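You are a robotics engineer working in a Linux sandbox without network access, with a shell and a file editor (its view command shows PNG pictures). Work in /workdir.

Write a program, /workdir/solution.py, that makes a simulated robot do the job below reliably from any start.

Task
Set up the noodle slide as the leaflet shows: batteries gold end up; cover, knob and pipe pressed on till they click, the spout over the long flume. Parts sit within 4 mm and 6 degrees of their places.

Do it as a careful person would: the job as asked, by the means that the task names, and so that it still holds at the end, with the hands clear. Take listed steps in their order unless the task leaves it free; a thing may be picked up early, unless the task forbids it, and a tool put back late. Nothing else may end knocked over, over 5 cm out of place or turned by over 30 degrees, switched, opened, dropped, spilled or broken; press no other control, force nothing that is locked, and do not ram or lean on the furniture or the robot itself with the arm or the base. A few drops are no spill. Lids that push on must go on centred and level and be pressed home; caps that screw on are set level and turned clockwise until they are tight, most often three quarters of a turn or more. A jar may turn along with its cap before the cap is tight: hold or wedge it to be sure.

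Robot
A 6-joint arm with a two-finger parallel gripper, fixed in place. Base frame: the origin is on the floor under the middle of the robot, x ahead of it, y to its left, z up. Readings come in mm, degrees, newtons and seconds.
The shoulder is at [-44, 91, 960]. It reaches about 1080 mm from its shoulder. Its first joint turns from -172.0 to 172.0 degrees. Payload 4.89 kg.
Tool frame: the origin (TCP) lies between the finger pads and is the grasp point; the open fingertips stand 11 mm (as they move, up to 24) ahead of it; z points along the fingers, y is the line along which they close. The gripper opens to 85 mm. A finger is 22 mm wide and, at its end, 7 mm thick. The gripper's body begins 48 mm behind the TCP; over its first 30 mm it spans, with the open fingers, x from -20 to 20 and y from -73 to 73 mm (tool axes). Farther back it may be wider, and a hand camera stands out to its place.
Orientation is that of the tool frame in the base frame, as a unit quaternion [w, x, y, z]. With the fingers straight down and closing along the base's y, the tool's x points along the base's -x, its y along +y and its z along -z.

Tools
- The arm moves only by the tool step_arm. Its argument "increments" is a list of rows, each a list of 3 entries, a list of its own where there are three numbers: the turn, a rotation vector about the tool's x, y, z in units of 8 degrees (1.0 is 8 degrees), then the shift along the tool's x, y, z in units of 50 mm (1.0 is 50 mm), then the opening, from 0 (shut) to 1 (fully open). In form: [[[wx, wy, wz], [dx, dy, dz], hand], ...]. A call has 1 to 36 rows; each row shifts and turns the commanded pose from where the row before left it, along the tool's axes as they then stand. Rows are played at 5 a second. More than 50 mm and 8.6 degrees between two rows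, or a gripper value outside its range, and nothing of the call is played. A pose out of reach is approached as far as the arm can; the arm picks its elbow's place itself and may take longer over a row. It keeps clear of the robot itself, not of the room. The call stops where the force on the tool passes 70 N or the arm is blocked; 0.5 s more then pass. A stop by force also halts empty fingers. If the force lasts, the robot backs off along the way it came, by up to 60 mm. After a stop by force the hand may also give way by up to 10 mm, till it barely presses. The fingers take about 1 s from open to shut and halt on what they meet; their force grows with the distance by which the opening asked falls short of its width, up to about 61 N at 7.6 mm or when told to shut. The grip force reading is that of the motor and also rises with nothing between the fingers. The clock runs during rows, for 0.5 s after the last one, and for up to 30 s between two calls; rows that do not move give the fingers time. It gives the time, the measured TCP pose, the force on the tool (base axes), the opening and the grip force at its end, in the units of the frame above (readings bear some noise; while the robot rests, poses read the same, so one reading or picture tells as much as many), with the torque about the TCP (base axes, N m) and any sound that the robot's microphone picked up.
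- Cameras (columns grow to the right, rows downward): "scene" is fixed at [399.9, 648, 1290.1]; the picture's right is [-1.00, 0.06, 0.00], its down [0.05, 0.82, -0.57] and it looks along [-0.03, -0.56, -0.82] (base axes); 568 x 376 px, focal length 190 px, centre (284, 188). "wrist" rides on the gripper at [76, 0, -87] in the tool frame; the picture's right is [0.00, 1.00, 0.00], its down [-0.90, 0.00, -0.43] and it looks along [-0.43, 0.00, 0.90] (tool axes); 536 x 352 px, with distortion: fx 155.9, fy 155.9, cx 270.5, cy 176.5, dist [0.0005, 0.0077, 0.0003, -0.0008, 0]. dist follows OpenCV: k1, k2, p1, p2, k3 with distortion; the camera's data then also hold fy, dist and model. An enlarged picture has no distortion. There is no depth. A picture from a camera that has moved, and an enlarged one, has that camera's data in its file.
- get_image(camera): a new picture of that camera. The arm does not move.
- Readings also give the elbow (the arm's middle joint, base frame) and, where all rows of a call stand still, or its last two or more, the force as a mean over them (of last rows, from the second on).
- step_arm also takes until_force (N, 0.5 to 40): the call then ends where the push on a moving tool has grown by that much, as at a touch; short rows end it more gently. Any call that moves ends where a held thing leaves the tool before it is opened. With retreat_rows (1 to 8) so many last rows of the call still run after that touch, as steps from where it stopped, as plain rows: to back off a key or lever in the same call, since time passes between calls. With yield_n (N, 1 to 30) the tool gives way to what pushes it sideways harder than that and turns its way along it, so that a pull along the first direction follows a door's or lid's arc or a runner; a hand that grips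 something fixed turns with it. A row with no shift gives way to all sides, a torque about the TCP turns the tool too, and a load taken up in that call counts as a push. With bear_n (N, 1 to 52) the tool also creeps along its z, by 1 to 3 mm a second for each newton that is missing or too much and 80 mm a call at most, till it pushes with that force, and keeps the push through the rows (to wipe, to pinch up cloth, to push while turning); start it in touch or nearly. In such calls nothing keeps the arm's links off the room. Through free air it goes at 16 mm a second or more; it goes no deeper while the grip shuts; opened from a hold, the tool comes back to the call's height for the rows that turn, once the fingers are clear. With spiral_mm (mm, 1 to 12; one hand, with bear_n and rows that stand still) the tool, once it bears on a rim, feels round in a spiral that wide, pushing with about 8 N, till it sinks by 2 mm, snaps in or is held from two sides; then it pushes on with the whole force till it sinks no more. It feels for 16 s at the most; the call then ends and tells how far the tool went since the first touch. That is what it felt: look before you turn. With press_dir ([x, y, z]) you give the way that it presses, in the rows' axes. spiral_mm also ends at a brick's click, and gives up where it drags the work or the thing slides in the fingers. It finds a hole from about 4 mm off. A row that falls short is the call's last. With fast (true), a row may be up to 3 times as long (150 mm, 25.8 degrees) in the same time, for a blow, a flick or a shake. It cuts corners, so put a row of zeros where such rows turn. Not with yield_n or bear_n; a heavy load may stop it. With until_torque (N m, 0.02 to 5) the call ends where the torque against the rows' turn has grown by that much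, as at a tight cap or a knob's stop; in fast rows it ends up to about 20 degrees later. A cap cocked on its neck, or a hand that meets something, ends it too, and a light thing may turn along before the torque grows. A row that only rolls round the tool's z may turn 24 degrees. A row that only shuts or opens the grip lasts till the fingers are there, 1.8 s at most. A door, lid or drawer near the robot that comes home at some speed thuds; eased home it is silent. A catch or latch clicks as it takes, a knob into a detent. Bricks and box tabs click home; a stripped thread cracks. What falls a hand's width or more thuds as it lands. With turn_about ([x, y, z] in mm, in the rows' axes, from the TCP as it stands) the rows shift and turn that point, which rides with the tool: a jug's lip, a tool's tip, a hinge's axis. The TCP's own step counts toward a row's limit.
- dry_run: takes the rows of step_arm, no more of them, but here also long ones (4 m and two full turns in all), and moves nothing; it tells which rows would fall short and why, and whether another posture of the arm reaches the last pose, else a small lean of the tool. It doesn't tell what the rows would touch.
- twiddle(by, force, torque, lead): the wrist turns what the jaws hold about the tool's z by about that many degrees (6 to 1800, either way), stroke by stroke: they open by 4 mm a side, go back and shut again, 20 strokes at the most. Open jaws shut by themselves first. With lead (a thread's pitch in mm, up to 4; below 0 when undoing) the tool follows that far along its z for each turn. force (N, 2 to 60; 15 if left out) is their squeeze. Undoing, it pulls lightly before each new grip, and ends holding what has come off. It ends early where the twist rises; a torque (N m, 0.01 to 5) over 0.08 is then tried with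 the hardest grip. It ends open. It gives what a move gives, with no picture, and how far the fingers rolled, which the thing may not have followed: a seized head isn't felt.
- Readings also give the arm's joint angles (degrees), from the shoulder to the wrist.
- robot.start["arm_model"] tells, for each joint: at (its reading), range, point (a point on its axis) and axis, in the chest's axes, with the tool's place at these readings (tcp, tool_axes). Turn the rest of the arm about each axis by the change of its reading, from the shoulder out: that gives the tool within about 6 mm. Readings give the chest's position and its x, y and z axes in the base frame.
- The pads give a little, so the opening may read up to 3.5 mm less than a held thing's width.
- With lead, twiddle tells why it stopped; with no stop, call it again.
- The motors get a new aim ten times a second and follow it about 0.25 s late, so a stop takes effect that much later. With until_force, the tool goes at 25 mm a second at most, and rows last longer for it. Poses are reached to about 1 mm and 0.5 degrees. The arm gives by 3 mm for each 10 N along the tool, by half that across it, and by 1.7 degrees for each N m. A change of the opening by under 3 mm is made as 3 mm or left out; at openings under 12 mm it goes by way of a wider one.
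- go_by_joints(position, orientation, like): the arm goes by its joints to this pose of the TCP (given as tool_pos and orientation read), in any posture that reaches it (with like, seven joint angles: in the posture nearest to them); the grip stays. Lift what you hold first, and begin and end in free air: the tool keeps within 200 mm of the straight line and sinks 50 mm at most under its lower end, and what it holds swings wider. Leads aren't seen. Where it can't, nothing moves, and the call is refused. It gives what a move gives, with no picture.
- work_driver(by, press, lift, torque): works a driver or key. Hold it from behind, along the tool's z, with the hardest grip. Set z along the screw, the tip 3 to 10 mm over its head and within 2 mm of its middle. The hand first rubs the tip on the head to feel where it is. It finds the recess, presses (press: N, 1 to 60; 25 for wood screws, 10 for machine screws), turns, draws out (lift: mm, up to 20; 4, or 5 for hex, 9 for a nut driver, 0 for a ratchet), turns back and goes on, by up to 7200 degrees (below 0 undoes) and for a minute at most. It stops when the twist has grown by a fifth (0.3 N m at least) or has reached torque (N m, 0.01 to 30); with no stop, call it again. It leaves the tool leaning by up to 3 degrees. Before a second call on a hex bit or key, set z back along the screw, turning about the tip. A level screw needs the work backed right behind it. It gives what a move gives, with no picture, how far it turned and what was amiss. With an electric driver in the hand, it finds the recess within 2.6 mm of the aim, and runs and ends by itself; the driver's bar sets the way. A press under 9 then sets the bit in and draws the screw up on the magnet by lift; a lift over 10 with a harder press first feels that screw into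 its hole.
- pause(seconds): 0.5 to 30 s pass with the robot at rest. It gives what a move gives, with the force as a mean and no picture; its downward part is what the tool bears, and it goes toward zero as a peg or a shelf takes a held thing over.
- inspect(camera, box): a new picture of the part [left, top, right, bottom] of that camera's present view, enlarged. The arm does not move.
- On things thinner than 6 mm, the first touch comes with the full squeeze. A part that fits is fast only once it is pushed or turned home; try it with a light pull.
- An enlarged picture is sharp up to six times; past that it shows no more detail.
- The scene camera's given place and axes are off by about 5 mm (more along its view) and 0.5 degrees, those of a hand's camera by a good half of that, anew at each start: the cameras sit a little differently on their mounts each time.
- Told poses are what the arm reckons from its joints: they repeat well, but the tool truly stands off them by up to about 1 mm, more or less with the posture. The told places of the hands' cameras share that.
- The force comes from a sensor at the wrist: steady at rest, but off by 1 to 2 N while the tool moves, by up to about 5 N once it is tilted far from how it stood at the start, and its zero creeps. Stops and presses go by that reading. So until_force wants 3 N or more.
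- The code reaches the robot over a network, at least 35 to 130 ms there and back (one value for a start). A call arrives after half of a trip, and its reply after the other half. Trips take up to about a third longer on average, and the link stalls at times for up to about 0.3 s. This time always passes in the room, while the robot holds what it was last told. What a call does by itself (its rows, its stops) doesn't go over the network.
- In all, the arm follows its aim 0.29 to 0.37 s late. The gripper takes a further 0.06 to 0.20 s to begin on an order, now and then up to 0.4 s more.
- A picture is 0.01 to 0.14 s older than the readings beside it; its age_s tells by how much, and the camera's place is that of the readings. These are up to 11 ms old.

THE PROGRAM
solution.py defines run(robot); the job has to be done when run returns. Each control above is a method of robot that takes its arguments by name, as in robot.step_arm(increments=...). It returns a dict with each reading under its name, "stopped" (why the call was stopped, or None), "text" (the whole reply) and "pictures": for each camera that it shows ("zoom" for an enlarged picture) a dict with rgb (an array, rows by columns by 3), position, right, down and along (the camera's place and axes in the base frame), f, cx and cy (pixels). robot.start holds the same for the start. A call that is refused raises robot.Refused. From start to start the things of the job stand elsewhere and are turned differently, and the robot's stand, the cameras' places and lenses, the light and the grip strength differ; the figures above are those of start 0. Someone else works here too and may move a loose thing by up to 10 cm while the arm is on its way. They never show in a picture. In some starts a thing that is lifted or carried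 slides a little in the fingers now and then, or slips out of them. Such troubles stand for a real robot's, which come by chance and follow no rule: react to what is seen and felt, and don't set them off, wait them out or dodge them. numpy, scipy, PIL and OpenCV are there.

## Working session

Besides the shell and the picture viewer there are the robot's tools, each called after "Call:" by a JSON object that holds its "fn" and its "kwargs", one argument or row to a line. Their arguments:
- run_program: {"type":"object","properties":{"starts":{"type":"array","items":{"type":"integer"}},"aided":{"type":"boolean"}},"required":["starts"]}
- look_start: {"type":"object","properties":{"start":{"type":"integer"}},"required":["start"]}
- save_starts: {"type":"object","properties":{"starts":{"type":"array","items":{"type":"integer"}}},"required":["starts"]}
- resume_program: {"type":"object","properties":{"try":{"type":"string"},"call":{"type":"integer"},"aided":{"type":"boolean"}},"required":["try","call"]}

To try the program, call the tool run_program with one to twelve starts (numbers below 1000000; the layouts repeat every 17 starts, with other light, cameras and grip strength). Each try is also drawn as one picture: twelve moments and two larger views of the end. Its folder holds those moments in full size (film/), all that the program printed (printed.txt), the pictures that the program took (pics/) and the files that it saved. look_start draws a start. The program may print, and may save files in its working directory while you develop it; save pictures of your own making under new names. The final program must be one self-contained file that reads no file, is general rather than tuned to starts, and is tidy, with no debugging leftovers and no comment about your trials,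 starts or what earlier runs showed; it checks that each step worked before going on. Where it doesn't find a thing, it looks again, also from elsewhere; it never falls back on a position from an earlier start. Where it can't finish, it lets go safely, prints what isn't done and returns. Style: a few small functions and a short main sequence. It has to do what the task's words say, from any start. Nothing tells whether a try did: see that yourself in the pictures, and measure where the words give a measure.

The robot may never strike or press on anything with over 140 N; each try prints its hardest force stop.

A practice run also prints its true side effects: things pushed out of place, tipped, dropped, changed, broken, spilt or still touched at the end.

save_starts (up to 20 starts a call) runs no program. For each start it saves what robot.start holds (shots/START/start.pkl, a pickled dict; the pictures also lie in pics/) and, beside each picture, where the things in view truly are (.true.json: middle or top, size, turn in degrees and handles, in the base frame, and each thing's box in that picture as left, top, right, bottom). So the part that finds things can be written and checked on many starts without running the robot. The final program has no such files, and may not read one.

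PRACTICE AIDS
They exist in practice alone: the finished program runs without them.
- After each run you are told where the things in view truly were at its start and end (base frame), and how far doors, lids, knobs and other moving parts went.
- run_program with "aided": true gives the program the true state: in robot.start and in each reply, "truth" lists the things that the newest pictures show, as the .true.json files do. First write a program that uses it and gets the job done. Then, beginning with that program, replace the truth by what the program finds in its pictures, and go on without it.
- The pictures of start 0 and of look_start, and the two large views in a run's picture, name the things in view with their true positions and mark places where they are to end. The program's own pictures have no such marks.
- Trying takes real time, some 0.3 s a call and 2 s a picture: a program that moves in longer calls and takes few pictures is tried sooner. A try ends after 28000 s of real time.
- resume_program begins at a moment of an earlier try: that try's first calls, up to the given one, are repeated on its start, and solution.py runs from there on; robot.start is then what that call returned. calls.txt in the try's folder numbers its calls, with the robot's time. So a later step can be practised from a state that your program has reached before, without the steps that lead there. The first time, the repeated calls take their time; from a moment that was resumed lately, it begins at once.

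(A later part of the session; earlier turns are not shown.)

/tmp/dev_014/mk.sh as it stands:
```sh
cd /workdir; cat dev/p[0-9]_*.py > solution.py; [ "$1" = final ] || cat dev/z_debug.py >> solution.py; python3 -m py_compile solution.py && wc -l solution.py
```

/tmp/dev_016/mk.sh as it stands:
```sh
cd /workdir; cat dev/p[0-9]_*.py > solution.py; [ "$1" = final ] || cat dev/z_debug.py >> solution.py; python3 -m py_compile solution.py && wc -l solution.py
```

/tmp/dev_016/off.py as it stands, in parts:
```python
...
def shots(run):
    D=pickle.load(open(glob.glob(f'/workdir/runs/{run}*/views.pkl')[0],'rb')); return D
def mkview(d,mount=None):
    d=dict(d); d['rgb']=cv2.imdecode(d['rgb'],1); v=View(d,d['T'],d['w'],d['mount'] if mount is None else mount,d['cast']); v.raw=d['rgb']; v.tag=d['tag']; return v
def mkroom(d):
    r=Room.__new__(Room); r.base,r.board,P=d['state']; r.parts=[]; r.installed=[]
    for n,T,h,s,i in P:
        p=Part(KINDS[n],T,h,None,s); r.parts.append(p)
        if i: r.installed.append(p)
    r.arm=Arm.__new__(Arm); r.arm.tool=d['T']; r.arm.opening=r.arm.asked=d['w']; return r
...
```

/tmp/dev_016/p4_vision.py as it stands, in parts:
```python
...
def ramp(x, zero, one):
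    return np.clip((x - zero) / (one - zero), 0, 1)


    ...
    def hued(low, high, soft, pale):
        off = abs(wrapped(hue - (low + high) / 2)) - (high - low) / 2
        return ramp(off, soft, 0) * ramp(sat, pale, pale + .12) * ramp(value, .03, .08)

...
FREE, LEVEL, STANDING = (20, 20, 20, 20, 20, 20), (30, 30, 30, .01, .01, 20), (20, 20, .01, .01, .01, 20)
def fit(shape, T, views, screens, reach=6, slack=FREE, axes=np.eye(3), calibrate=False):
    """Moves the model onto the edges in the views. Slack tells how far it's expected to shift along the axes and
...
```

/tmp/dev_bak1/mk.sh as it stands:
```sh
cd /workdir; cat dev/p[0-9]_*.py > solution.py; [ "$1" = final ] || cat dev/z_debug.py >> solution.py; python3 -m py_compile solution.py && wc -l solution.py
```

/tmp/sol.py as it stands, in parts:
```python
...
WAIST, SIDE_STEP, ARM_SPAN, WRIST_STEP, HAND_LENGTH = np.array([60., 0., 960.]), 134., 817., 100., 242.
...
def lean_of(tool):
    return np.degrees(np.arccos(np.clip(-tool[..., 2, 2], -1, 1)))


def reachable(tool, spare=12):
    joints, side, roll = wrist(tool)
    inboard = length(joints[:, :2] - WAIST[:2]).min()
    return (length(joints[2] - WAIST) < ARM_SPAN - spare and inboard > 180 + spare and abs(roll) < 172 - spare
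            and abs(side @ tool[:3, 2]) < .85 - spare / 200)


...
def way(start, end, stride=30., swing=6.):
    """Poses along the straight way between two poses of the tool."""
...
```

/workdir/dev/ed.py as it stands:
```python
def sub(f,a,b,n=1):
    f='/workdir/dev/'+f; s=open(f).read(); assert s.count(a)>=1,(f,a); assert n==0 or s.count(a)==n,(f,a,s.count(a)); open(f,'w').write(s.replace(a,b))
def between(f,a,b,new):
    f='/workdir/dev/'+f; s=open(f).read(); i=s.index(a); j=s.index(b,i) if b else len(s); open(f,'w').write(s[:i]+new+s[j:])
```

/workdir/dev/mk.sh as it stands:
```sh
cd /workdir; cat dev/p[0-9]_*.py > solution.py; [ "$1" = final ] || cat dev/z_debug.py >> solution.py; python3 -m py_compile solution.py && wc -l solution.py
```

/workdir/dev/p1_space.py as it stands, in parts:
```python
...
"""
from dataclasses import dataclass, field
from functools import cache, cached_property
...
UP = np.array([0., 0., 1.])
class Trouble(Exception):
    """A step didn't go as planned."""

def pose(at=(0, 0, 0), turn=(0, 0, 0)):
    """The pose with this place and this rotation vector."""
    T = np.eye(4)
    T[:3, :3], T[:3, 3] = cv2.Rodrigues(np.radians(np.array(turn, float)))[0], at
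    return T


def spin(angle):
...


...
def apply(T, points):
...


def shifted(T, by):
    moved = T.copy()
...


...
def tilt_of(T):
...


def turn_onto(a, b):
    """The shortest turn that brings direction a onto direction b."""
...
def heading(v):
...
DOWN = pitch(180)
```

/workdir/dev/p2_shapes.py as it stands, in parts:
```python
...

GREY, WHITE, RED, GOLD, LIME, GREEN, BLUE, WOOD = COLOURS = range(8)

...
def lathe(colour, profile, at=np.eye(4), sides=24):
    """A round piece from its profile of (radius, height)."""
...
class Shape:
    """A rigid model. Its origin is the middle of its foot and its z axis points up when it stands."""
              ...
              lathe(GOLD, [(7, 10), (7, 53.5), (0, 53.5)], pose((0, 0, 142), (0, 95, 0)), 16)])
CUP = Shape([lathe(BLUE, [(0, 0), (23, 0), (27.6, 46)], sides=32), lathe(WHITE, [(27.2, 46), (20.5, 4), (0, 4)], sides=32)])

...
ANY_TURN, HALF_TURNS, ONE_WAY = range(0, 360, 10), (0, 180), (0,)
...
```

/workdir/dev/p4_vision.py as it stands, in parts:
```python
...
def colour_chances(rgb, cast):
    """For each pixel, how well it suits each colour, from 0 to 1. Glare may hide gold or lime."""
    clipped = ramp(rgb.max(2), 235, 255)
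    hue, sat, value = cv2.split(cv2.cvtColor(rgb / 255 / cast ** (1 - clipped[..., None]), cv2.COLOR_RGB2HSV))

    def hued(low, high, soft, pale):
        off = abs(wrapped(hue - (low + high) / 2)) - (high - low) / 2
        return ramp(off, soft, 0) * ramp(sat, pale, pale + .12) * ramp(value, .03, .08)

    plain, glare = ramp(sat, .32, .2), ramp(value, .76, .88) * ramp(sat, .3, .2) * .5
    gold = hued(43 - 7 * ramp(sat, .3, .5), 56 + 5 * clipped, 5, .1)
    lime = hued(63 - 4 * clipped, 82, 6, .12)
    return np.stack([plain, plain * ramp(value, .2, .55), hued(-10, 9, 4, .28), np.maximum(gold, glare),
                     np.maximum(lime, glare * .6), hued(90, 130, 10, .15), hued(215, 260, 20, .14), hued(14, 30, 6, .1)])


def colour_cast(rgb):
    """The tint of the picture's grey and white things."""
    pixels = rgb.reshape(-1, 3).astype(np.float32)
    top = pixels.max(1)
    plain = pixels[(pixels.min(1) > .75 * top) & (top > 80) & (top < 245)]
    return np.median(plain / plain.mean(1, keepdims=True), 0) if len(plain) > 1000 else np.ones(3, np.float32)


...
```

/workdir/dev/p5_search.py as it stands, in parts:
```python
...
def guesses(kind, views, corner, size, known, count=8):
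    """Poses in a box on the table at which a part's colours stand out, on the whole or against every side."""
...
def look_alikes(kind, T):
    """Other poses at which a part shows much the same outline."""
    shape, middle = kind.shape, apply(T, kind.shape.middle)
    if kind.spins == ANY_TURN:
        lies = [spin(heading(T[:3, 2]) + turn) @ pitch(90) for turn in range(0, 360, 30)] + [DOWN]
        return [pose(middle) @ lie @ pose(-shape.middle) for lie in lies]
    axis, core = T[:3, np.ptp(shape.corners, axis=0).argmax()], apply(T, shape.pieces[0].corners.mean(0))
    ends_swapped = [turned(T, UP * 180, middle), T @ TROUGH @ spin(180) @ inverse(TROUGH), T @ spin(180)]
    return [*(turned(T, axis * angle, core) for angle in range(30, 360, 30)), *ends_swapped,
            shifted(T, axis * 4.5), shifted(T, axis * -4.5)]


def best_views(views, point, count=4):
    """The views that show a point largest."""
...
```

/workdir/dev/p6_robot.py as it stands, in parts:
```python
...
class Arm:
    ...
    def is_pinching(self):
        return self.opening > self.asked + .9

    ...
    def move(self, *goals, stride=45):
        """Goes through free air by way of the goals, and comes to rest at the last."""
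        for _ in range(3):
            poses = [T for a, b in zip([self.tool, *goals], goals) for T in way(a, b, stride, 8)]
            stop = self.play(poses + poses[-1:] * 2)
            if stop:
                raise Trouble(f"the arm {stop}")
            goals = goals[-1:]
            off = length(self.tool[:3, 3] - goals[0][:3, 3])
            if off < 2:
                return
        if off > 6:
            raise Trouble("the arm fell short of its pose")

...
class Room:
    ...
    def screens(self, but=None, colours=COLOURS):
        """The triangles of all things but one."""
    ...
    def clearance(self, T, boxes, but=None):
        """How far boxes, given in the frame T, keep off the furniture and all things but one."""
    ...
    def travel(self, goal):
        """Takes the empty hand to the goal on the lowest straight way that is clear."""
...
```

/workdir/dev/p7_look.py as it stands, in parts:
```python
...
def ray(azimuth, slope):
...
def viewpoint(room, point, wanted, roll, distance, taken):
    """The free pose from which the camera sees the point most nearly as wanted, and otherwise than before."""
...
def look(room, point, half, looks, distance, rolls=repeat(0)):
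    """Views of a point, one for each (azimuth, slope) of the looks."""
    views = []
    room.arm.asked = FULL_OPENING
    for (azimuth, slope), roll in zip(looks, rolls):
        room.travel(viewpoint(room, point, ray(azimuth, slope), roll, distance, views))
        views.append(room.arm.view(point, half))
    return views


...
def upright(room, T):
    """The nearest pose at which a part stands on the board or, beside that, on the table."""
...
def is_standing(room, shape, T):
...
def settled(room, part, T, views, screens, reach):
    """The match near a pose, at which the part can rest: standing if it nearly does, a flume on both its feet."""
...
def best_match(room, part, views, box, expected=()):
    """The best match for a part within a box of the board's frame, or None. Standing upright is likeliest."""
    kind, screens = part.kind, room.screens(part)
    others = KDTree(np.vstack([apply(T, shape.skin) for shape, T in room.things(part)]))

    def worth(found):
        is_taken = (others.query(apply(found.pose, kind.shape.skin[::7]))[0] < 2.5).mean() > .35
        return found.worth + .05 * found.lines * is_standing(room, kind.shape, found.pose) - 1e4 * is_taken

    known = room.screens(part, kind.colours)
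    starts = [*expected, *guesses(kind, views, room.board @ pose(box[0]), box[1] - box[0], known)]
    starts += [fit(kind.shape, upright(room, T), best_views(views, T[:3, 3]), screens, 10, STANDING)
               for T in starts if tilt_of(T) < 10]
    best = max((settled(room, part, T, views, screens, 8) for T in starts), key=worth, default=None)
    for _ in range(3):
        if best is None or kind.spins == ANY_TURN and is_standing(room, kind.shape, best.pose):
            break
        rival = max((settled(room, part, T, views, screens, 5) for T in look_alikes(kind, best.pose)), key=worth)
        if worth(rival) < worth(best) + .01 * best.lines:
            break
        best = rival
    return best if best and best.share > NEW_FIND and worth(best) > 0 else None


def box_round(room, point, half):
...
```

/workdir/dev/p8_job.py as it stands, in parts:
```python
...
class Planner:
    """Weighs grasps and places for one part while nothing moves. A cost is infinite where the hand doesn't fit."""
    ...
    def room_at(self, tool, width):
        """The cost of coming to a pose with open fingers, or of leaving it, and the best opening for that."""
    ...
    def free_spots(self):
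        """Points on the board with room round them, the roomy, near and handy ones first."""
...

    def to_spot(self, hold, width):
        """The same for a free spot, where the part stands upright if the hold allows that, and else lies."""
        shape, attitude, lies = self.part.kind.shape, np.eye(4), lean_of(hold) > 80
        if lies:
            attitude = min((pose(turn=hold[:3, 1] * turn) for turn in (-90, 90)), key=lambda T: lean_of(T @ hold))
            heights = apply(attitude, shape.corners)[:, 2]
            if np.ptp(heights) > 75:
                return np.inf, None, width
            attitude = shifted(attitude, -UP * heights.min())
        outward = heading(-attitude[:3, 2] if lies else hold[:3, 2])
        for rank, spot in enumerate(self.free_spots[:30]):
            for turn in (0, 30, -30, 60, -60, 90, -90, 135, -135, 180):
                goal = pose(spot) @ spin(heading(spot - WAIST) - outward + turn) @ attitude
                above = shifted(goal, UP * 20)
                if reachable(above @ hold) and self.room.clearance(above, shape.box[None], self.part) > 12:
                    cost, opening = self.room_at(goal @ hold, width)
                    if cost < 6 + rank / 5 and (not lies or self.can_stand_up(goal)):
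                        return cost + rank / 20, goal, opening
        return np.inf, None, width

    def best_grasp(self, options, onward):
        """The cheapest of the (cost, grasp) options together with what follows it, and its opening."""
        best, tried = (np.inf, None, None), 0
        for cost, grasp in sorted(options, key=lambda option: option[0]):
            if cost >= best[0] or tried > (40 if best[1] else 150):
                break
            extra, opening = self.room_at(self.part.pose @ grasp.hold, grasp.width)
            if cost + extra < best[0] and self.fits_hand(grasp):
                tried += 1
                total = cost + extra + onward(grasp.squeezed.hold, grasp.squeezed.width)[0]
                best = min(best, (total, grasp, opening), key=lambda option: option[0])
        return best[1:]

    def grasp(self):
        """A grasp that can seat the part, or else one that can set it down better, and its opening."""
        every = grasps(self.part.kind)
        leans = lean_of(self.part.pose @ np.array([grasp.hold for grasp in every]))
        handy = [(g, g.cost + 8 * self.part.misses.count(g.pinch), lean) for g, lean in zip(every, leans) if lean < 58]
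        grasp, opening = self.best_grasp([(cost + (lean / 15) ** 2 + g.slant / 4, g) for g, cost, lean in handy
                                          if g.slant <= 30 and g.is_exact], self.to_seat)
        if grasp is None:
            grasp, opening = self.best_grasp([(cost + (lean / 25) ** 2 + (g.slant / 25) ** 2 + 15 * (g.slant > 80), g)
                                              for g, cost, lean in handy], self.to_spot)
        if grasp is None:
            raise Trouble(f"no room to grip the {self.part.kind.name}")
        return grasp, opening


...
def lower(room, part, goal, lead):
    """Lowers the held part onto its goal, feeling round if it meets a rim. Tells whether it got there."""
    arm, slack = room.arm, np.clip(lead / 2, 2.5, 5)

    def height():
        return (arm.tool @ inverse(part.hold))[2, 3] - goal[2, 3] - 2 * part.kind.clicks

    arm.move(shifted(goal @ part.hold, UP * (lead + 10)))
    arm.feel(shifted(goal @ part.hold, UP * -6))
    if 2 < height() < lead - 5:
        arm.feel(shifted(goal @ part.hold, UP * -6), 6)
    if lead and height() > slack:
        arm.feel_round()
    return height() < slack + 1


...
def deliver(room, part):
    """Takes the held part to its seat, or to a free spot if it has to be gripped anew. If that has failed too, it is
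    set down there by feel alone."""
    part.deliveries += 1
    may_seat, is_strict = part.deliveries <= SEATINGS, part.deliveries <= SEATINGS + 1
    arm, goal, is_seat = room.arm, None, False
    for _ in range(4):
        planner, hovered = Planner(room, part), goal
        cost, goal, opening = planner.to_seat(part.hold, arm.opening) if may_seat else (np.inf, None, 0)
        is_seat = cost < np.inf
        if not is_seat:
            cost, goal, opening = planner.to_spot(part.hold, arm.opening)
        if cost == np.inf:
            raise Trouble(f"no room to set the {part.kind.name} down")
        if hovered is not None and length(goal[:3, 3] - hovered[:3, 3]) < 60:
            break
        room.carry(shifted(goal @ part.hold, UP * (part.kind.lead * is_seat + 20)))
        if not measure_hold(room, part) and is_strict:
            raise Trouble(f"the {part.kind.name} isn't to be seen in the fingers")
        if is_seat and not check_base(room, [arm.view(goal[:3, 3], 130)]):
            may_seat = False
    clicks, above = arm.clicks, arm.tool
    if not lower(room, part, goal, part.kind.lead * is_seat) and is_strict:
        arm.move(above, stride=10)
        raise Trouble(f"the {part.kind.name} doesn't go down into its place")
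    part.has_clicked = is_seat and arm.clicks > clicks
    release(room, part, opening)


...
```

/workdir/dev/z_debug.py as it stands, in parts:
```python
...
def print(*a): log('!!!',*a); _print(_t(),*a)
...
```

```bash
cd /workdir/dev && export OMP_NUM_THREADS=1 && python3 - <<'E'
from ed import *
sub('p2_shapes.py','GREY, WHITE, RED, GOLD, LIME, GREEN, BLUE, WOOD = COLOURS = range(8)','GREY, WHITE, RED, GOLD, LIME, GREEN, BLUE, BLUE_OR_WHITE, WOOD = COLOURS = range(9)')
between('p2_shapes.py','CUP = Shape(','\n\n\n# ----','''CUP = Shape([lathe(BLUE, [(0, 0), (22.3, 0), (27.8, 46.3)], sides=32),
             lathe(BLUE_OR_WHITE, [(27.8, 46.3), (26.6, 46.3)], sides=32),
             lathe(WHITE, [(26.6, 46.3), (21, 11), (20, 7.5), (17.5, 5), (14, 4), (0, 4)], sides=32)])''')
between('p4_vision.py','    return np.stack([plain,','\n\n\ndef colour_cast','''    white, blue = plain * ramp(value, .2, .55), hued(215, 260, 20, .14)
    return np.stack([plain, white, hued(-10, 9, 4, .28), np.maximum(gold, glare), np.maximum(lime, glare * .6),
                     hued(90, 130, 10, .15), blue, np.maximum(blue, white), hued(14, 30, 6, .1)])''')
sub('p5_search.py','for turn in range(0, 360, 30)] + [DOWN]','for turn in range(0, 360, 30)] + [np.eye(4), DOWN]')
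between('p7_look.py','    known = room.screens(part, kind.colours)','    return best if best and','''    def best_of(starts, reach):
        stood_up = [fit(kind.shape, upright(room, T), best_views(views, T[:3, 3]), screens, 10, STANDING)
                    for T in starts if tilt_of(T) < 10]
        return max((settled(room, part, T, views, screens, reach) for T in starts + stood_up), key=worth, default=None)

    known = room.screens(part, kind.colours)
    best = best_of([*expected, *guesses(kind, views, room.board @ pose(box[0]), box[1] - box[0], known)], 8)
    for _ in range(3):
        if best is None or kind.spins == ANY_TURN and is_standing(room, kind.shape, best.pose):
            break
        rival = best_of(look_alikes(kind, best.pose), 5)
        if worth(rival) < worth(best) + .01 * best.lines:
            break
        best = rival
''')
sub('p8_job.py','if g.slant <= 30 and g.is_exact]','if g.slant <= 30 and lean < 42 and g.is_exact]')
between('p8_job.py','    def to_spot','    def best_grasp','''    def spot_for(self, hold, width, attitude, rise=0, is_good=None):
        """The same for setting it down on a free spot in this attitude. The hand's room is judged higher by rise."""
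        shape = self.part.kind.shape
        attitude = shifted(attitude, -UP * apply(attitude, shape.corners)[:, 2].min())
        outward = heading((attitude @ hold)[:3, 2] - attitude[:3, 2])
        for rank, spot in enumerate(self.free_spots[:30]):
            for turn in (0, 30, -30, 60, -60, 90, -90, 135, -135, 180):
                goal = pose(spot) @ spin(heading(spot - WAIST) - outward + turn) @ attitude
                above = shifted(goal, UP * 20)
                if reachable(above @ hold) and self.room.clearance(above, shape.box[None], self.part) > 12:
                    cost, opening = self.room_at(shifted(goal @ hold, UP * rise), width)
                    if cost < 6 + rank / 5 and (is_good is None or is_good(goal)):
                        return cost + rank / 20, goal, opening
        return np.inf, None, width

    def to_spot(self, hold, width):
        """A spot where the part stands upright if the hold allows that, and else lies ready to be stood up."""
        if lean_of(hold) <= 80:
            return self.spot_for(hold, width, np.eye(4))
        lying = min((pose(turn=hold[:3, 1] * turn) for turn in (-90, 90)), key=lambda T: lean_of(T @ hold))
        if np.ptp(apply(lying, self.part.kind.shape.corners)[:, 2]) > 75:
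            return np.inf, None, width
        return self.spot_for(hold, width, lying, is_good=self.can_stand_up)

    def to_any_spot(self, hold, width):
        """A spot for a part that has shifted in the fingers: they may meet the board first, and it may hang askew."""
        standing = self.spot_for(hold, width, np.eye(4), rise=6)
        if standing[0] < np.inf:
            return standing
        return self.spot_for(hold, width, pose(turn=turn_onto(hold[:3, 2], -UP)), rise=6)

    def destination(self, may_seat):
        """Where the held part is to go, the opening to let it go with, and whether that is its seat."""
        for plan in [self.to_seat] * may_seat + [self.to_spot, self.to_any_spot]:
            cost, goal, opening = plan(self.part.hold, self.room.arm.opening)
            if cost < np.inf:
                return goal, opening, plan == self.to_seat
        raise Trouble(f"no room to set the {self.part.kind.name} down")

''')
between('p8_job.py','        planner, hovered = Planner(room, part), goal','        if hovered is not None','''        hovered = goal
        goal, opening, is_seat = Planner(room, part).destination(may_seat)
''')
sub('p8_job.py','    arm, goal, is_seat = room.arm, None, False\n','    arm, goal = room.arm, None\n')
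sub('p8_job.py','arm, slack = room.arm, np.clip(lead / 2, 2.5, 5)','arm, slack = room.arm, np.clip(lead / 2, 2.5, 5) if lead else 7')
sub('p6_robot.py','return self.opening > self.asked + .9','return self.opening > (self.asked + 1.5 if self.asked else .5)')
sub('p1_space.py','''def pose(at=''','''class FellShort(Trouble):
    """The arm stopped short of a pose, with nothing in its way."""


def pose(at=''')
sub('p6_robot.py','raise Trouble("the arm fell short of its pose")','raise FellShort("the arm fell short of its pose")')
sub('p7_look.py','''        room.travel(viewpoint(room, point, ray(azimuth, slope), roll, distance, views))
''','''        with suppress(FellShort):
            room.travel(viewpoint(room, point, ray(azimuth, slope), roll, distance, views))
''')
sub('p1_space.py','from dataclasses','from contextlib import suppress\nfrom dataclasses')
E
cat > t_x.py <<'E'
from off import *
D=shots('017_start103'); r=mkroom(D[58]); p=r.held
g,o,s=Planner(r,p).destination(True); print(g[:3,3].round(),tilt_of(g),o,s)
D=shots('017_start53'); r=mkroom(D[69]); p=[q for q in r.parts if q.kind.name=='strainer'][0]; print(tilt_of(p.pose))
f=best_match(r,p,[mkview(d) for d in D[69:72]],box_round(r,p.middle,190),[p.pose]); print(f.share,tilt_of(f.pose))
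D=shots('017_start54'); print([(i,D[i]['tag'],D[i]['T'][:3,3].round()) for i in range(137,141)])
E
python3 t_x.py; timeout 550 python3 t_survey.py 23 24 25 26 27 31 19 22
```

```text
[545.  59. 743.] 0.0 46.0 False
179.42247206579958
0.948041374975358 2.071917228320285e-05
[(137, 'locate long flume', array([ 566.,  513., 1166.])), (138, 'locate long flume', array([ 457.,  402., 1161.])), (139, 'locate long flume', array([ 372.,  646., 1081.])), (140, 'locate long flume', array([ 510.,  455., 1172.]))]
23 [72s] 
24 [67s] pipe: 0.92 ERR 0.6 3
25 [74s] 
26 [62s] long flume: 0.67 ERR 2.5 0; pipe: 0.77 ERR 2.1 4
27 [65s] long flume: 0.81 ERR 1.8 1
31 [64s] pipe: 0.93 ERR 2.0 6; cup: 0.91 ERR 2.3 1
19 [67s] pipe: 0.89 ERR 2.2 4; short pillar: 0.75 ERR 1.6 0; short pillar: 0.72 ERR 1.5 0
22 [71s] 
```

```bash
cd /workdir && sh dev/mk.sh
```

```text
1704 solution.py
```

Call:
{"fn": "run_program", "kwargs": {
  "starts": [62,63,64,66,67,73,76,82,120,137]
}}

```text
start 62: the program ran to its end; ended at 1332 s after 580 calls; force stops 0; side effects: none; picture: runs/018_start62/film.png
truly, at the start (base frame, mm): noodle slide base middle [585.0, 200.0, 776.0], turned -90.0 degrees; pump battery middle [435.0, -90.0, 767.0], turned -112.0 degrees; dipping cup middle [697.0, -22.0, 765.0], turned -12.0 degrees; tall pillar middle [713.0, 422.0, 800.0], turned -90.0 degrees; short pillar middle [702.0, 551.0, 771.0], turned -88.0 degrees; pump battery middle [428.0, 150.0, 767.0], turned -87.0 degrees; dipping cup middle [545.0, -52.0, 765.0], turned 53.0 degrees; tall pillar middle [651.0, 422.0, 800.0], turned -90.0 degrees; short pillar middle [527.0, 422.0, 771.0], turned -90.0 degrees; noodle basin middle [694.0, -157.0, 766.0], turned -96.0 degrees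; noodle strainer middle [540.0, -168.0, 760.0], turned -90.0 degrees; short flume middle [543.0, 527.0, 770.0], turned -174.0 degrees; long flume middle [585.0, 632.0, 772.0], turned -164.0 degrees; battery cover middle [454.0, -27.0, 755.0], turned -159.0 degrees; flow knob middle [424.0, -144.0, 751.0], turned -145.0 degrees; spout pipe middle [460.0, 440.0, 817.0], turned 90.0 degrees
truly, at the end (base frame, mm): noodle slide base middle [585.0, 200.0, 776.0], turned -90.0 degrees; dipping cup middle [512.0, 69.0, 781.0], turned -35.0 degrees; tall pillar middle [659.0, 155.0, 816.0], turned -113.0 degrees; short pillar middle [646.0, 92.0, 787.0], turned -124.0 degrees; dipping cup middle [513.0, 141.0, 781.0], turned 135.0 degrees; tall pillar middle [660.0, 260.0, 816.0], turned -107.0 degrees; short pillar middle [605.0, 154.0, 787.0], turned 144.0 degrees; noodle basin middle [539.0, 241.0, 782.0], turned -54.0 degrees; noodle strainer middle [540.0, 240.0, 802.0], turned -45.0 degrees; short flume middle [619.0, 134.0, 834.0], turned 124.0 degrees; long flume middle [660.0, 195.0, 893.0], turned -90.0 degrees; battery cover middle [611.0, 334.0, 811.0], turned -91.0 degrees; flow knob middle [584.0, 60.0, 767.0], turned -111.0 degrees; spout pipe middle [663.0, 327.0, 873.0], turned -90.0 degrees; pastry board middle [585.0, 200.0, 736.0], turned -90.0 degrees; noodle slide leaflet middle [865.0, 200.0, 863.0], turned -90.0 degrees
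 193 battery: the arm stopped in row 31: the held thing left the tool; the commanded pose is now the measured one
1190 cup: the arm stopped in row 15: the held thing left the tool; the commanded pose is now the measured one
1332 The noodle slide is set up.
cpu 243, 191 pictures

start 63: the program ran to its end; ended at 1257 s after 543 calls; force stops 0; side effects: none; picture: runs/018_start63/film.png
truly, at the start (base frame, mm): noodle slide base middle [530.0, 151.0, 776.0], turned -90.0 degrees; pump battery middle [405.0, -74.0, 767.0], turned -90.0 degrees; dipping cup middle [650.0, -87.0, 765.0], turned -90.0 degrees; tall pillar middle [658.0, 373.0, 800.0], turned -90.0 degrees; short pillar middle [381.0, 283.0, 771.0], turned -123.0 degrees; pump battery middle [405.0, -134.0, 767.0], turned -90.0 degrees; dipping cup middle [554.0, -77.0, 765.0], turned 120.0 degrees; tall pillar middle [596.0, 373.0, 800.0], turned -90.0 degrees; short pillar middle [515.0, 386.0, 771.0], turned -79.0 degrees; noodle basin middle [623.0, -214.0, 766.0], turned -90.0 degrees; noodle strainer middle [486.0, -217.0, 760.0], turned -90.0 degrees; short flume middle [614.0, 450.0, 770.0], turned -169.0 degrees; long flume middle [527.0, 546.0, 772.0], turned -180.0 degrees; battery cover middle [478.0, -89.0, 755.0], turned -90.0 degrees; flow knob middle [379.0, -178.0, 751.0], turned -5.0 degrees; spout pipe middle [446.0, 338.0, 755.0], turned -95.0 degrees
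truly, at the end (base frame, mm): noodle slide base middle [530.0, 151.0, 776.0], turned -90.0 degrees; dipping cup middle [457.0, 19.0, 781.0], turned 46.0 degrees; tall pillar middle [604.0, 106.0, 816.0], turned -102.0 degrees; short pillar middle [550.0, 105.0, 787.0], turned -144.0 degrees; dipping cup middle [458.0, 91.0, 781.0], turned 178.0 degrees; tall pillar middle [605.0, 211.0, 816.0], turned -102.0 degrees; short pillar middle [592.0, 42.0, 787.0], turned 157.0 degrees; noodle basin middle [485.0, 190.0, 782.0], turned -51.0 degrees; noodle strainer middle [485.0, 191.0, 802.0], turned -42.0 degrees; short flume middle [564.0, 84.0, 834.0], turned 124.0 degrees; long flume middle [604.0, 144.0, 893.0], turned -90.0 degrees; battery cover middle [556.0, 285.0, 811.0], turned -91.0 degrees; flow knob middle [529.0, 11.0, 767.0], turned 29.0 degrees; spout pipe middle [608.0, 278.0, 873.0], turned -90.0 degrees; pastry board middle [530.0, 151.0, 736.0], turned -90.0 degrees
1119 cup: the arm stopped in row 11: the held thing left the tool; the commanded pose is now the measured one
1257 The noodle slide is set up.
cpu 231, 183 pictures

start 64: the program ran to its end; ended at 1357 s after 582 calls; force stops 0; side effects: none; picture: runs/018_start64/film.png
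truly, at the start (base frame, mm): noodle slide base middle [691.0, 165.0, 776.0], turned -85.0 degrees; pump battery middle [530.0, 31.0, 767.0], turned 169.0 degrees; dipping cup middle [807.0, -91.0, 765.0], turned -90.0 degrees; tall pillar middle [811.0, 369.0, 800.0], turned -90.0 degrees; short pillar middle [557.0, 373.0, 771.0], turned -41.0 degrees; pump battery middle [551.0, -120.0, 767.0], turned -150.0 degrees; dipping cup middle [717.0, -91.0, 765.0], turned -90.0 degrees; tall pillar middle [749.0, 369.0, 800.0], turned -90.0 degrees; short pillar middle [642.0, 372.0, 771.0], turned 28.0 degrees; noodle basin middle [780.0, -218.0, 766.0], turned -90.0 degrees; noodle strainer middle [643.0, -222.0, 760.0], turned -90.0 degrees; short flume middle [778.0, 433.0, 770.0], turned -178.0 degrees; long flume middle [667.0, 604.0, 766.0], turned 52.0 degrees; battery cover middle [635.0, -94.0, 755.0], turned -90.0 degrees; flow knob middle [550.0, -186.0, 751.0], turned 173.0 degrees; spout pipe middle [541.0, 442.0, 752.0], turned 75.0 degrees
truly, at the end (base frame, mm): noodle slide base middle [691.0, 165.0, 776.0], turned -85.0 degrees; dipping cup middle [631.0, 28.0, 781.0], turned -121.0 degrees; tall pillar middle [769.0, 127.0, 816.0], turned -113.0 degrees; short pillar middle [715.0, 121.0, 787.0], turned -67.0 degrees; dipping cup middle [625.0, 99.0, 781.0], turned -29.0 degrees; tall pillar middle [761.0, 232.0, 816.0], turned -107.0 degrees; short pillar middle [761.0, 63.0, 787.0], turned 13.0 degrees; noodle basin middle [642.0, 202.0, 782.0], turned -54.0 degrees; noodle strainer middle [643.0, 202.0, 802.0], turned -47.0 degrees; short flume middle [731.0, 102.0, 834.0], turned 129.0 degrees; long flume middle [766.0, 165.0, 893.0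], turned -86.0 degrees; battery cover middle [706.0, 301.0, 811.0], turned -85.0 degrees; flow knob middle [702.0, 26.0, 767.0], turned -78.0 degrees; spout pipe middle [758.0, 299.0, 873.0], turned -85.0 degrees; pastry board middle [685.0, 146.0, 736.0], turned -90.0 degrees
 353 knob: the arm stopped in row 6: the held thing left the tool; the commanded pose is now the measured one
1220 cup: the cup has moved
1231 cup: the cup isn't where it was
1357 The noodle slide is set up.
cpu 245, 195 pictures

start 66: the program ran to its end; ended at 1144 s after 516 calls; force stops 0; side effects: none; picture: runs/018_start66/film.png
truly, at the start (base frame, mm): noodle slide base middle [585.0, 150.0, 776.0], turned -90.0 degrees; pump battery middle [443.0, -58.0, 767.0], turned -28.0 degrees; dipping cup middle [705.0, -88.0, 765.0], turned -90.0 degrees; tall pillar middle [713.0, 372.0, 800.0], turned -90.0 degrees; short pillar middle [445.0, 377.0, 771.0], turned 134.0 degrees; pump battery middle [435.0, 2.0, 767.0], turned 76.0 degrees; dipping cup middle [556.0, -92.0, 765.0], turned -45.0 degrees; tall pillar middle [651.0, 372.0, 800.0], turned -90.0 degrees; short pillar middle [527.0, 372.0, 771.0], turned -90.0 degrees; noodle basin middle [677.0, -215.0, 766.0], turned -90.0 degrees; noodle strainer middle [540.0, -218.0, 760.0], turned -90.0 degrees; short flume middle [517.0, 475.0, 770.0], turned 174.0 degrees; long flume middle [583.0, 545.0, 772.0], turned -180.0 degrees; battery cover middle [405.0, 146.0, 750.0], turned -89.0 degrees; flow knob middle [434.0, -179.0, 751.0], turned -91.0 degrees; spout pipe middle [404.0, 298.0, 750.0], turned 141.0 degrees
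truly, at the end (base frame, mm): noodle slide base middle [585.0, 150.0, 776.0], turned -90.0 degrees; dipping cup middle [514.0, 18.0, 781.0], turned -124.0 degrees; tall pillar middle [660.0, 105.0, 816.0], turned -105.0 degrees; short pillar middle [606.0, 104.0, 787.0], turned 65.0 degrees; dipping cup middle [515.0, 90.0, 781.0], turned 24.0 degrees; tall pillar middle [660.0, 210.0, 816.0], turned -98.0 degrees; short pillar middle [647.0, 42.0, 787.0], turned -123.0 degrees; noodle basin middle [540.0, 189.0, 782.0], turned -57.0 degrees; noodle strainer middle [541.0, 189.0, 802.0], turned -40.0 degrees; short flume middle [620.0, 84.0, 834.0], turned 124.0 degrees; long flume middle [660.0, 144.0, 893.0], turned -89.0 degrees; battery cover middle [611.0, 284.0, 811.0], turned -90.0 degrees; flow knob middle [585.0, 10.0, 767.0], turned -61.0 degrees; spout pipe middle [664.0, 277.0, 873.0], turned -90.0 degrees; pastry board middle [585.0, 150.0, 736.0], turned -90.0 degrees; noodle slide leaflet middle [868.0, 169.0, 863.0], turned -90.0 degrees
1144 The noodle slide is set up.
cpu 214, 171 pictures

start 67: the program ran to its end; ended at 1162 s after 516 calls; force stops 0; side effects: none; picture: runs/018_start67/film.png
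truly, at the start (base frame, mm): noodle slide base middle [631.0, 256.0, 776.0], turned -90.0 degrees; pump battery middle [470.0, 206.0, 767.0], turned -15.0 degrees; dipping cup middle [752.0, 18.0, 765.0], turned -90.0 degrees; tall pillar middle [758.0, 479.0, 800.0], turned -90.0 degrees; short pillar middle [634.0, 478.0, 771.0], turned -90.0 degrees; pump battery middle [508.0, -30.0, 767.0], turned -90.0 degrees; dipping cup middle [662.0, 18.0, 765.0], turned -90.0 degrees; tall pillar middle [696.0, 478.0, 800.0], turned -90.0 degrees; short pillar middle [584.0, 455.0, 771.0], turned 137.0 degrees; noodle basin middle [725.0, -109.0, 766.0], turned -90.0 degrees; noodle strainer middle [588.0, -113.0, 760.0], turned -90.0 degrees; short flume middle [650.0, 575.0, 770.0], turned 170.0 degrees; long flume middle [654.0, 700.0, 769.0], turned -25.0 degrees; battery cover middle [580.0, 15.0, 755.0], turned -90.0 degrees; flow knob middle [481.0, 98.0, 751.0], turned 118.0 degrees; spout pipe middle [505.0, 495.0, 817.0], turned 90.0 degrees
truly, at the end (base frame, mm): noodle slide base middle [631.0, 256.0, 776.0], turned -90.0 degrees; dipping cup middle [561.0, 124.0, 782.0], turned -38.0 degrees; tall pillar middle [706.0, 211.0, 816.0], turned -109.0 degrees; short pillar middle [694.0, 148.0, 787.0], turned -58.0 degrees; dipping cup middle [561.0, 196.0, 781.0], turned -45.0 degrees; tall pillar middle [706.0, 316.0, 816.0], turned -98.0 degrees; short pillar middle [652.0, 210.0, 787.0], turned 129.0 degrees; noodle basin middle [586.0, 295.0, 782.0], turned -48.0 degrees; noodle strainer middle [587.0, 295.0, 802.0], turned -40.0 degrees; short flume middle [667.0, 189.0, 834.0], turned 124.0 degrees; long flume middle [706.0, 251.0, 893.0],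 turned -90.0 degrees; battery cover middle [656.0, 390.0, 811.0], turned -90.0 degrees; flow knob middle [632.0, 116.0, 767.0], turned 121.0 degrees; spout pipe middle [709.0, 384.0, 873.0], turned -89.0 degrees; pastry board middle [631.0, 256.0, 736.0], turned -90.0 degrees
1162 The noodle slide is set up.
cpu 215, 172 pictures

start 73: the program ran to its end; ended at 1410 s after 585 calls; force stops 0; side effects: none; picture: runs/018_start73/film.png
truly, at the start (base frame, mm): noodle slide base middle [635.0, 250.0, 776.0], turned -90.0 degrees; pump battery middle [486.0, 40.0, 767.0], turned 43.0 degrees; dipping cup middle [775.0, -7.0, 765.0], turned -179.0 degrees; tall pillar middle [763.0, 472.0, 800.0], turned -90.0 degrees; short pillar middle [537.0, 451.0, 771.0], turned 164.0 degrees; pump battery middle [579.0, 42.0, 767.0], turned 145.0 degrees; dipping cup middle [685.0, 27.0, 765.0], turned -161.0 degrees; tall pillar middle [701.0, 472.0, 800.0], turned -90.0 degrees; short pillar middle [577.0, 472.0, 771.0], turned -90.0 degrees; noodle basin middle [727.0, -115.0, 766.0], turned -90.0 degrees; noodle strainer middle [560.0, -84.0, 760.0], turned 0.0 degrees; short flume middle [588.0, 572.0, 770.0], turned 15.0 degrees; long flume middle [610.0, 701.0, 769.0], turned -154.0 degrees; battery cover middle [458.0, 137.0, 752.0], turned 39.0 degrees; flow knob middle [456.0, -87.0, 743.0], turned -83.0 degrees; spout pipe middle [452.0, 435.0, 749.0], turned 148.0 degrees
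truly, at the end (base frame, mm): noodle slide base middle [634.0, 250.0, 776.0], turned -90.0 degrees; dipping cup middle [563.0, 118.0, 781.0], turned 154.0 degrees; tall pillar middle [709.0, 206.0, 816.0], turned -107.0 degrees; short pillar middle [655.0, 205.0, 787.0], turned 143.0 degrees; dipping cup middle [563.0, 190.0, 781.0], turned -149.0 degrees; tall pillar middle [708.0, 311.0, 816.0], turned -114.0 degrees; short pillar middle [697.0, 143.0, 787.0], turned -125.0 degrees; noodle basin middle [589.0, 290.0, 782.0], turned -51.0 degrees; noodle strainer middle [589.0, 290.0, 802.0], turned 49.0 degrees; short flume middle [670.0, 184.0, 834.0], turned 124.0 degrees; long flume middle [709.0, 245.0, 893.0], turned -90.0 degrees; battery cover middle [659.0, 384.0, 811.0], turned 91.0 degrees; flow knob middle [635.0, 110.0, 767.0], turned -155.0 degrees; spout pipe middle [711.0, 378.0, 873.0], turned -89.0 degrees; pastry board middle [635.0, 250.0, 736.0], turned -90.0 degrees
1328 cup: the cup has moved
1339 cup: the cup isn't where it was
1409 The noodle slide is set up.
cpu 235, 194 pictures

start 76: the program ran to its end; ended at 1116 s after 499 calls; force stops 0; side effects: none; picture: runs/018_start76/film.png
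truly, at the start (base frame, mm): noodle slide base middle [585.0, 300.0, 776.0], turned -90.0 degrees; pump battery middle [441.0, 96.0, 767.0], turned -104.0 degrees; dipping cup middle [705.0, 62.0, 765.0], turned -90.0 degrees; tall pillar middle [713.0, 522.0, 800.0], turned -90.0 degrees; short pillar middle [440.0, 391.0, 771.0], turned 58.0 degrees; pump battery middle [544.0, 72.0, 767.0], turned 150.0 degrees; dipping cup middle [615.0, 62.0, 765.0], turned -90.0 degrees; tall pillar middle [651.0, 522.0, 800.0], turned -90.0 degrees; short pillar middle [428.0, 264.0, 771.0], turned 73.0 degrees; noodle basin middle [677.0, -65.0, 766.0], turned -90.0 degrees; noodle strainer middle [540.0, -68.0, 760.0], turned -90.0 degrees; short flume middle [572.0, 618.0, 770.0], turned -180.0 degrees; long flume middle [540.0, 717.0, 772.0], turned -168.0 degrees; battery cover middle [401.0, 187.0, 749.0], turned -89.0 degrees; flow knob middle [453.0, -50.0, 751.0], turned -90.0 degrees; spout pipe middle [460.0, 540.0, 817.0], turned 90.0 degrees
truly, at the end (base frame, mm): noodle slide base middle [585.0, 300.0, 776.0], turned -90.0 degrees; dipping cup middle [513.0, 168.0, 781.0], turned -43.0 degrees; tall pillar middle [660.0, 255.0, 816.0], turned -105.0 degrees; short pillar middle [647.0, 192.0, 787.0], turned 62.0 degrees; dipping cup middle [513.0, 240.0, 781.0], turned -44.0 degrees; tall pillar middle [660.0, 360.0, 816.0], turned -105.0 degrees; short pillar middle [606.0, 254.0, 787.0], turned 67.0 degrees; noodle basin middle [541.0, 339.0, 782.0], turned -49.0 degrees; noodle strainer middle [541.0, 339.0, 802.0], turned -45.0 degrees; short flume middle [620.0, 233.0, 834.0], turned 124.0 degrees; long flume middle [660.0, 293.0, 893.0], turned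 -90.0 degrees; battery cover middle [611.0, 434.0, 811.0], turned -90.0 degrees; flow knob middle [585.0, 160.0, 767.0], turned -61.0 degrees; spout pipe middle [664.0, 427.0, 873.0], turned -87.0 degrees; pastry board middle [585.0, 300.0, 736.0], turned -90.0 degrees
 130 battery: the battery has moved
 141 battery: the battery isn't where it was
1116 The noodle slide is set up.
cpu 225, 173 pictures

start 82: the program ran to its end; ended at 1607 s after 659 calls; force stops 0; side effects: none; picture: runs/018_start82/film.png
truly, at the start (base frame, mm): noodle slide base middle [585.0, 200.0, 776.0], turned -90.0 degrees; pump battery middle [485.0, 0.0, 767.0], turned -31.0 degrees; dipping cup middle [769.0, -54.0, 759.0], turned -174.0 degrees; tall pillar middle [713.0, 422.0, 800.0], turned -90.0 degrees; short pillar middle [433.0, 555.0, 771.0], turned -140.0 degrees; pump battery middle [460.0, -85.0, 767.0], turned -90.0 degrees; dipping cup middle [577.0, -41.0, 765.0], turned 24.0 degrees; tall pillar middle [651.0, 422.0, 800.0], turned -90.0 degrees; short pillar middle [428.0, 333.0, 771.0], turned 90.0 degrees; noodle basin middle [677.0, -165.0, 766.0], turned -90.0 degrees; noodle strainer middle [540.0, -168.0, 760.0], turned -90.0 degrees; short flume middle [572.0, 518.0, 770.0], turned 180.0 degrees; long flume middle [575.0, 607.0, 772.0], turned 2.0 degrees; battery cover middle [413.0, 86.0, 753.0], turned -41.0 degrees; flow knob middle [435.0, 159.0, 751.0], turned -131.0 degrees; spout pipe middle [429.0, 419.0, 736.0], turned 48.0 degrees
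truly, at the end (base frame, mm): noodle slide base middle [585.0, 200.0, 776.0], turned -90.0 degrees; dipping cup middle [825.0, -32.0, 754.0], turned 40.0 degrees; tall pillar middle [660.0, 155.0, 816.0], turned -110.0 degrees; short pillar middle [648.0, 92.0, 787.0], turned -174.0 degrees; dipping cup middle [514.0, 141.0, 781.0], turned 81.0 degrees; tall pillar middle [660.0, 260.0, 816.0], turned -105.0 degrees; noodle basin middle [540.0, 240.0, 782.0], turned -54.0 degrees; noodle strainer middle [540.0, 240.0, 802.0], turned -50.0 degrees; short flume middle [619.0, 133.0, 834.0], turned 124.0 degrees; long flume middle [660.0, 193.0, 893.0], turned -90.0 degrees; battery cover middle [611.0, 334.0, 811.0], turned 90.0 degrees; flow knob middle [585.0, 60.0, 767.0], turned -143.0 degrees; spout pipe middle [664.0, 327.0, 873.0], turned -89.0 degrees; hand mill leaflet middle [1077.0, -20.0, 863.0], turned -90.0 degrees; noodle slide leaflet middle [865.0, 200.0, 863.0], turned -90.0 degrees
 786 short flume: the short flume has moved
 798 short flume: the short flume isn't where it was
 932 pipe: the pipe isn't where it was
1176 cup: the arm stopped in row 12: the held thing left the tool; the commanded pose is now the measured one
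1210 cup: no room to grip the cup
1229 cup: no room to grip the cup
1250 cup: no room to grip the cup
1271 cup: no room to grip the cup
1290 cup: no room to grip the cup
1307 cup: no room to grip the cup
1325 cup: no room to grip the cup
1343 cup: no room to grip the cup
1364 cup: no room to grip the cup
1383 cup: no room to grip the cup
1402 cup: no room to grip the cup
1420 cup: no room to grip the cup
1439 cup: no room to grip the cup
1457 cup: no room to grip the cup
1478 cup: no room to grip the cup
1496 cup: no room to grip the cup
1514 cup: no room to grip the cup
1533 cup: no room to grip the cup
1550 cup: no room to grip the cup
1568 cup: no room to grip the cup
1587 cup: no room to grip the cup
1607 cup: no room to grip the cup
1607 Stopped, as the cup couldn't be put in its place. Not done: cup.
cpu 390, 241 pictures

start 120: the program ran to its end; ended at 1496 s after 649 calls; force stops 0; side effects: none; picture: runs/018_start120/film.png
truly, at the start (base frame, mm): noodle slide base middle [635.0, 300.0, 776.0], turned -90.0 degrees; pump battery middle [503.0, 87.0, 767.0], turned 160.0 degrees; dipping cup middle [755.0, 62.0, 765.0], turned -90.0 degrees; tall pillar middle [763.0, 522.0, 800.0], turned -90.0 degrees; short pillar middle [476.0, 458.0, 771.0], turned -162.0 degrees; pump battery middle [481.0, -17.0, 767.0], turned 57.0 degrees; dipping cup middle [665.0, 62.0, 765.0], turned -90.0 degrees; tall pillar middle [701.0, 522.0, 800.0], turned -90.0 degrees; short pillar middle [577.0, 522.0, 771.0], turned -90.0 degrees; noodle basin middle [760.0, -74.0, 766.0], turned -92.0 degrees; noodle strainer middle [590.0, -68.0, 760.0], turned -90.0 degrees; short flume middle [622.0, 618.0, 770.0], turned 180.0 degrees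; long flume middle [741.0, 714.0, 772.0], turned -23.0 degrees; battery cover middle [585.0, 40.0, 755.0], turned 164.0 degrees; flow knob middle [454.0, -85.0, 743.0], turned -78.0 degrees; spout pipe middle [518.0, 528.0, 750.0], turned -82.0 degrees
truly, at the end (base frame, mm): noodle slide base middle [635.0, 299.0, 776.0], turned -90.0 degrees; dipping cup middle [562.0, 167.0, 781.0], turned -40.0 degrees; tall pillar middle [709.0, 254.0, 816.0], turned -109.0 degrees; short pillar middle [655.0, 254.0, 787.0], turned 174.0 degrees; dipping cup middle [563.0, 240.0, 781.0], turned -41.0 degrees; tall pillar middle [710.0, 359.0, 816.0], turned -96.0 degrees; short pillar middle [697.0, 191.0, 787.0], turned -160.0 degrees; noodle basin middle [591.0, 340.0, 782.0], turned -49.0 degrees; noodle strainer middle [591.0, 339.0, 802.0], turned -44.0 degrees; short flume middle [668.0, 232.0, 834.0], turned 123.0 degrees; long flume middle [709.0, 293.0, 893.0], turned -90.0 degrees; battery cover middle [661.0, 433.0, 811.0], turned -90.0 degrees; flow knob middle [634.0, 159.0, 767.0], turned -166.0 degrees; spout pipe middle [713.0, 426.0, 873.0], turned -91.0 degrees; pastry board middle [635.0, 300.0, 736.0], turned -90.0 degrees
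 199 battery: the arm stopped in row 28: the held thing left the tool; the commanded pose is now the measured one
 258 battery: the arm stopped in row 35: the held thing left the tool; the commanded pose is now the measured one
 407 cover: the arm stopped in row 18: the held thing left the tool; the commanded pose is now the measured one
1496 The noodle slide is set up.
cpu 271, 213 pictures

start 137: the program ran to its end; ended at 1378 s after 582 calls; force stops 0; side effects: none; picture: runs/018_start137/film.png
truly, at the start (base frame, mm): noodle slide base middle [635.0, 300.0, 776.0], turned -90.0 degrees; pump battery middle [503.0, 87.0, 767.0], turned 160.0 degrees; dipping cup middle [755.0, 62.0, 765.0], turned -90.0 degrees; tall pillar middle [763.0, 522.0, 800.0], turned -90.0 degrees; short pillar middle [476.0, 458.0, 771.0], turned -162.0 degrees; pump battery middle [481.0, -17.0, 767.0], turned 57.0 degrees; dipping cup middle [665.0, 62.0, 765.0], turned -90.0 degrees; tall pillar middle [701.0, 522.0, 800.0], turned -90.0 degrees; short pillar middle [577.0, 522.0, 771.0], turned -90.0 degrees; noodle basin middle [760.0, -74.0, 766.0], turned -92.0 degrees; noodle strainer middle [590.0, -68.0, 760.0], turned -90.0 degrees; short flume middle [622.0, 618.0, 770.0], turned 180.0 degrees; long flume middle [741.0, 714.0, 772.0], turned -23.0 degrees; battery cover middle [585.0, 40.0, 755.0], turned 164.0 degrees; flow knob middle [454.0, -85.0, 743.0], turned -78.0 degrees; spout pipe middle [518.0, 528.0, 750.0], turned -82.0 degrees
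truly, at the end (base frame, mm): noodle slide base middle [635.0, 300.0, 776.0], turned -90.0 degrees; dipping cup middle [564.0, 169.0, 781.0], turned -46.0 degrees; tall pillar middle [710.0, 255.0, 816.0], turned -113.0 degrees; short pillar middle [656.0, 254.0, 787.0], turned 173.0 degrees; dipping cup middle [563.0, 241.0, 781.0], turned -36.0 degrees; tall pillar middle [710.0, 360.0, 816.0], turned -103.0 degrees; short pillar middle [697.0, 192.0, 787.0], turned -167.0 degrees; noodle basin middle [592.0, 340.0, 782.0], turned -49.0 degrees; noodle strainer middle [590.0, 340.0, 802.0], turned -51.0 degrees; short flume middle [670.0, 234.0, 834.0], turned 124.0 degrees; long flume middle [710.0, 294.0, 893.0], turned -90.0 degrees; battery cover middle [661.0, 434.0, 811.0], turned -90.0 degrees; flow knob middle [635.0, 160.0, 767.0], turned -127.0 degrees; spout pipe middle [713.0, 427.0, 873.0], turned -90.0 degrees; pastry board middle [635.0, 300.0, 736.0], turned -90.0 degrees
 987 long flume: the long flume has moved
1003 long flume: the long flume isn't where it was
1378 The noodle slide is set up.
cpu 262, 194 pictures
```

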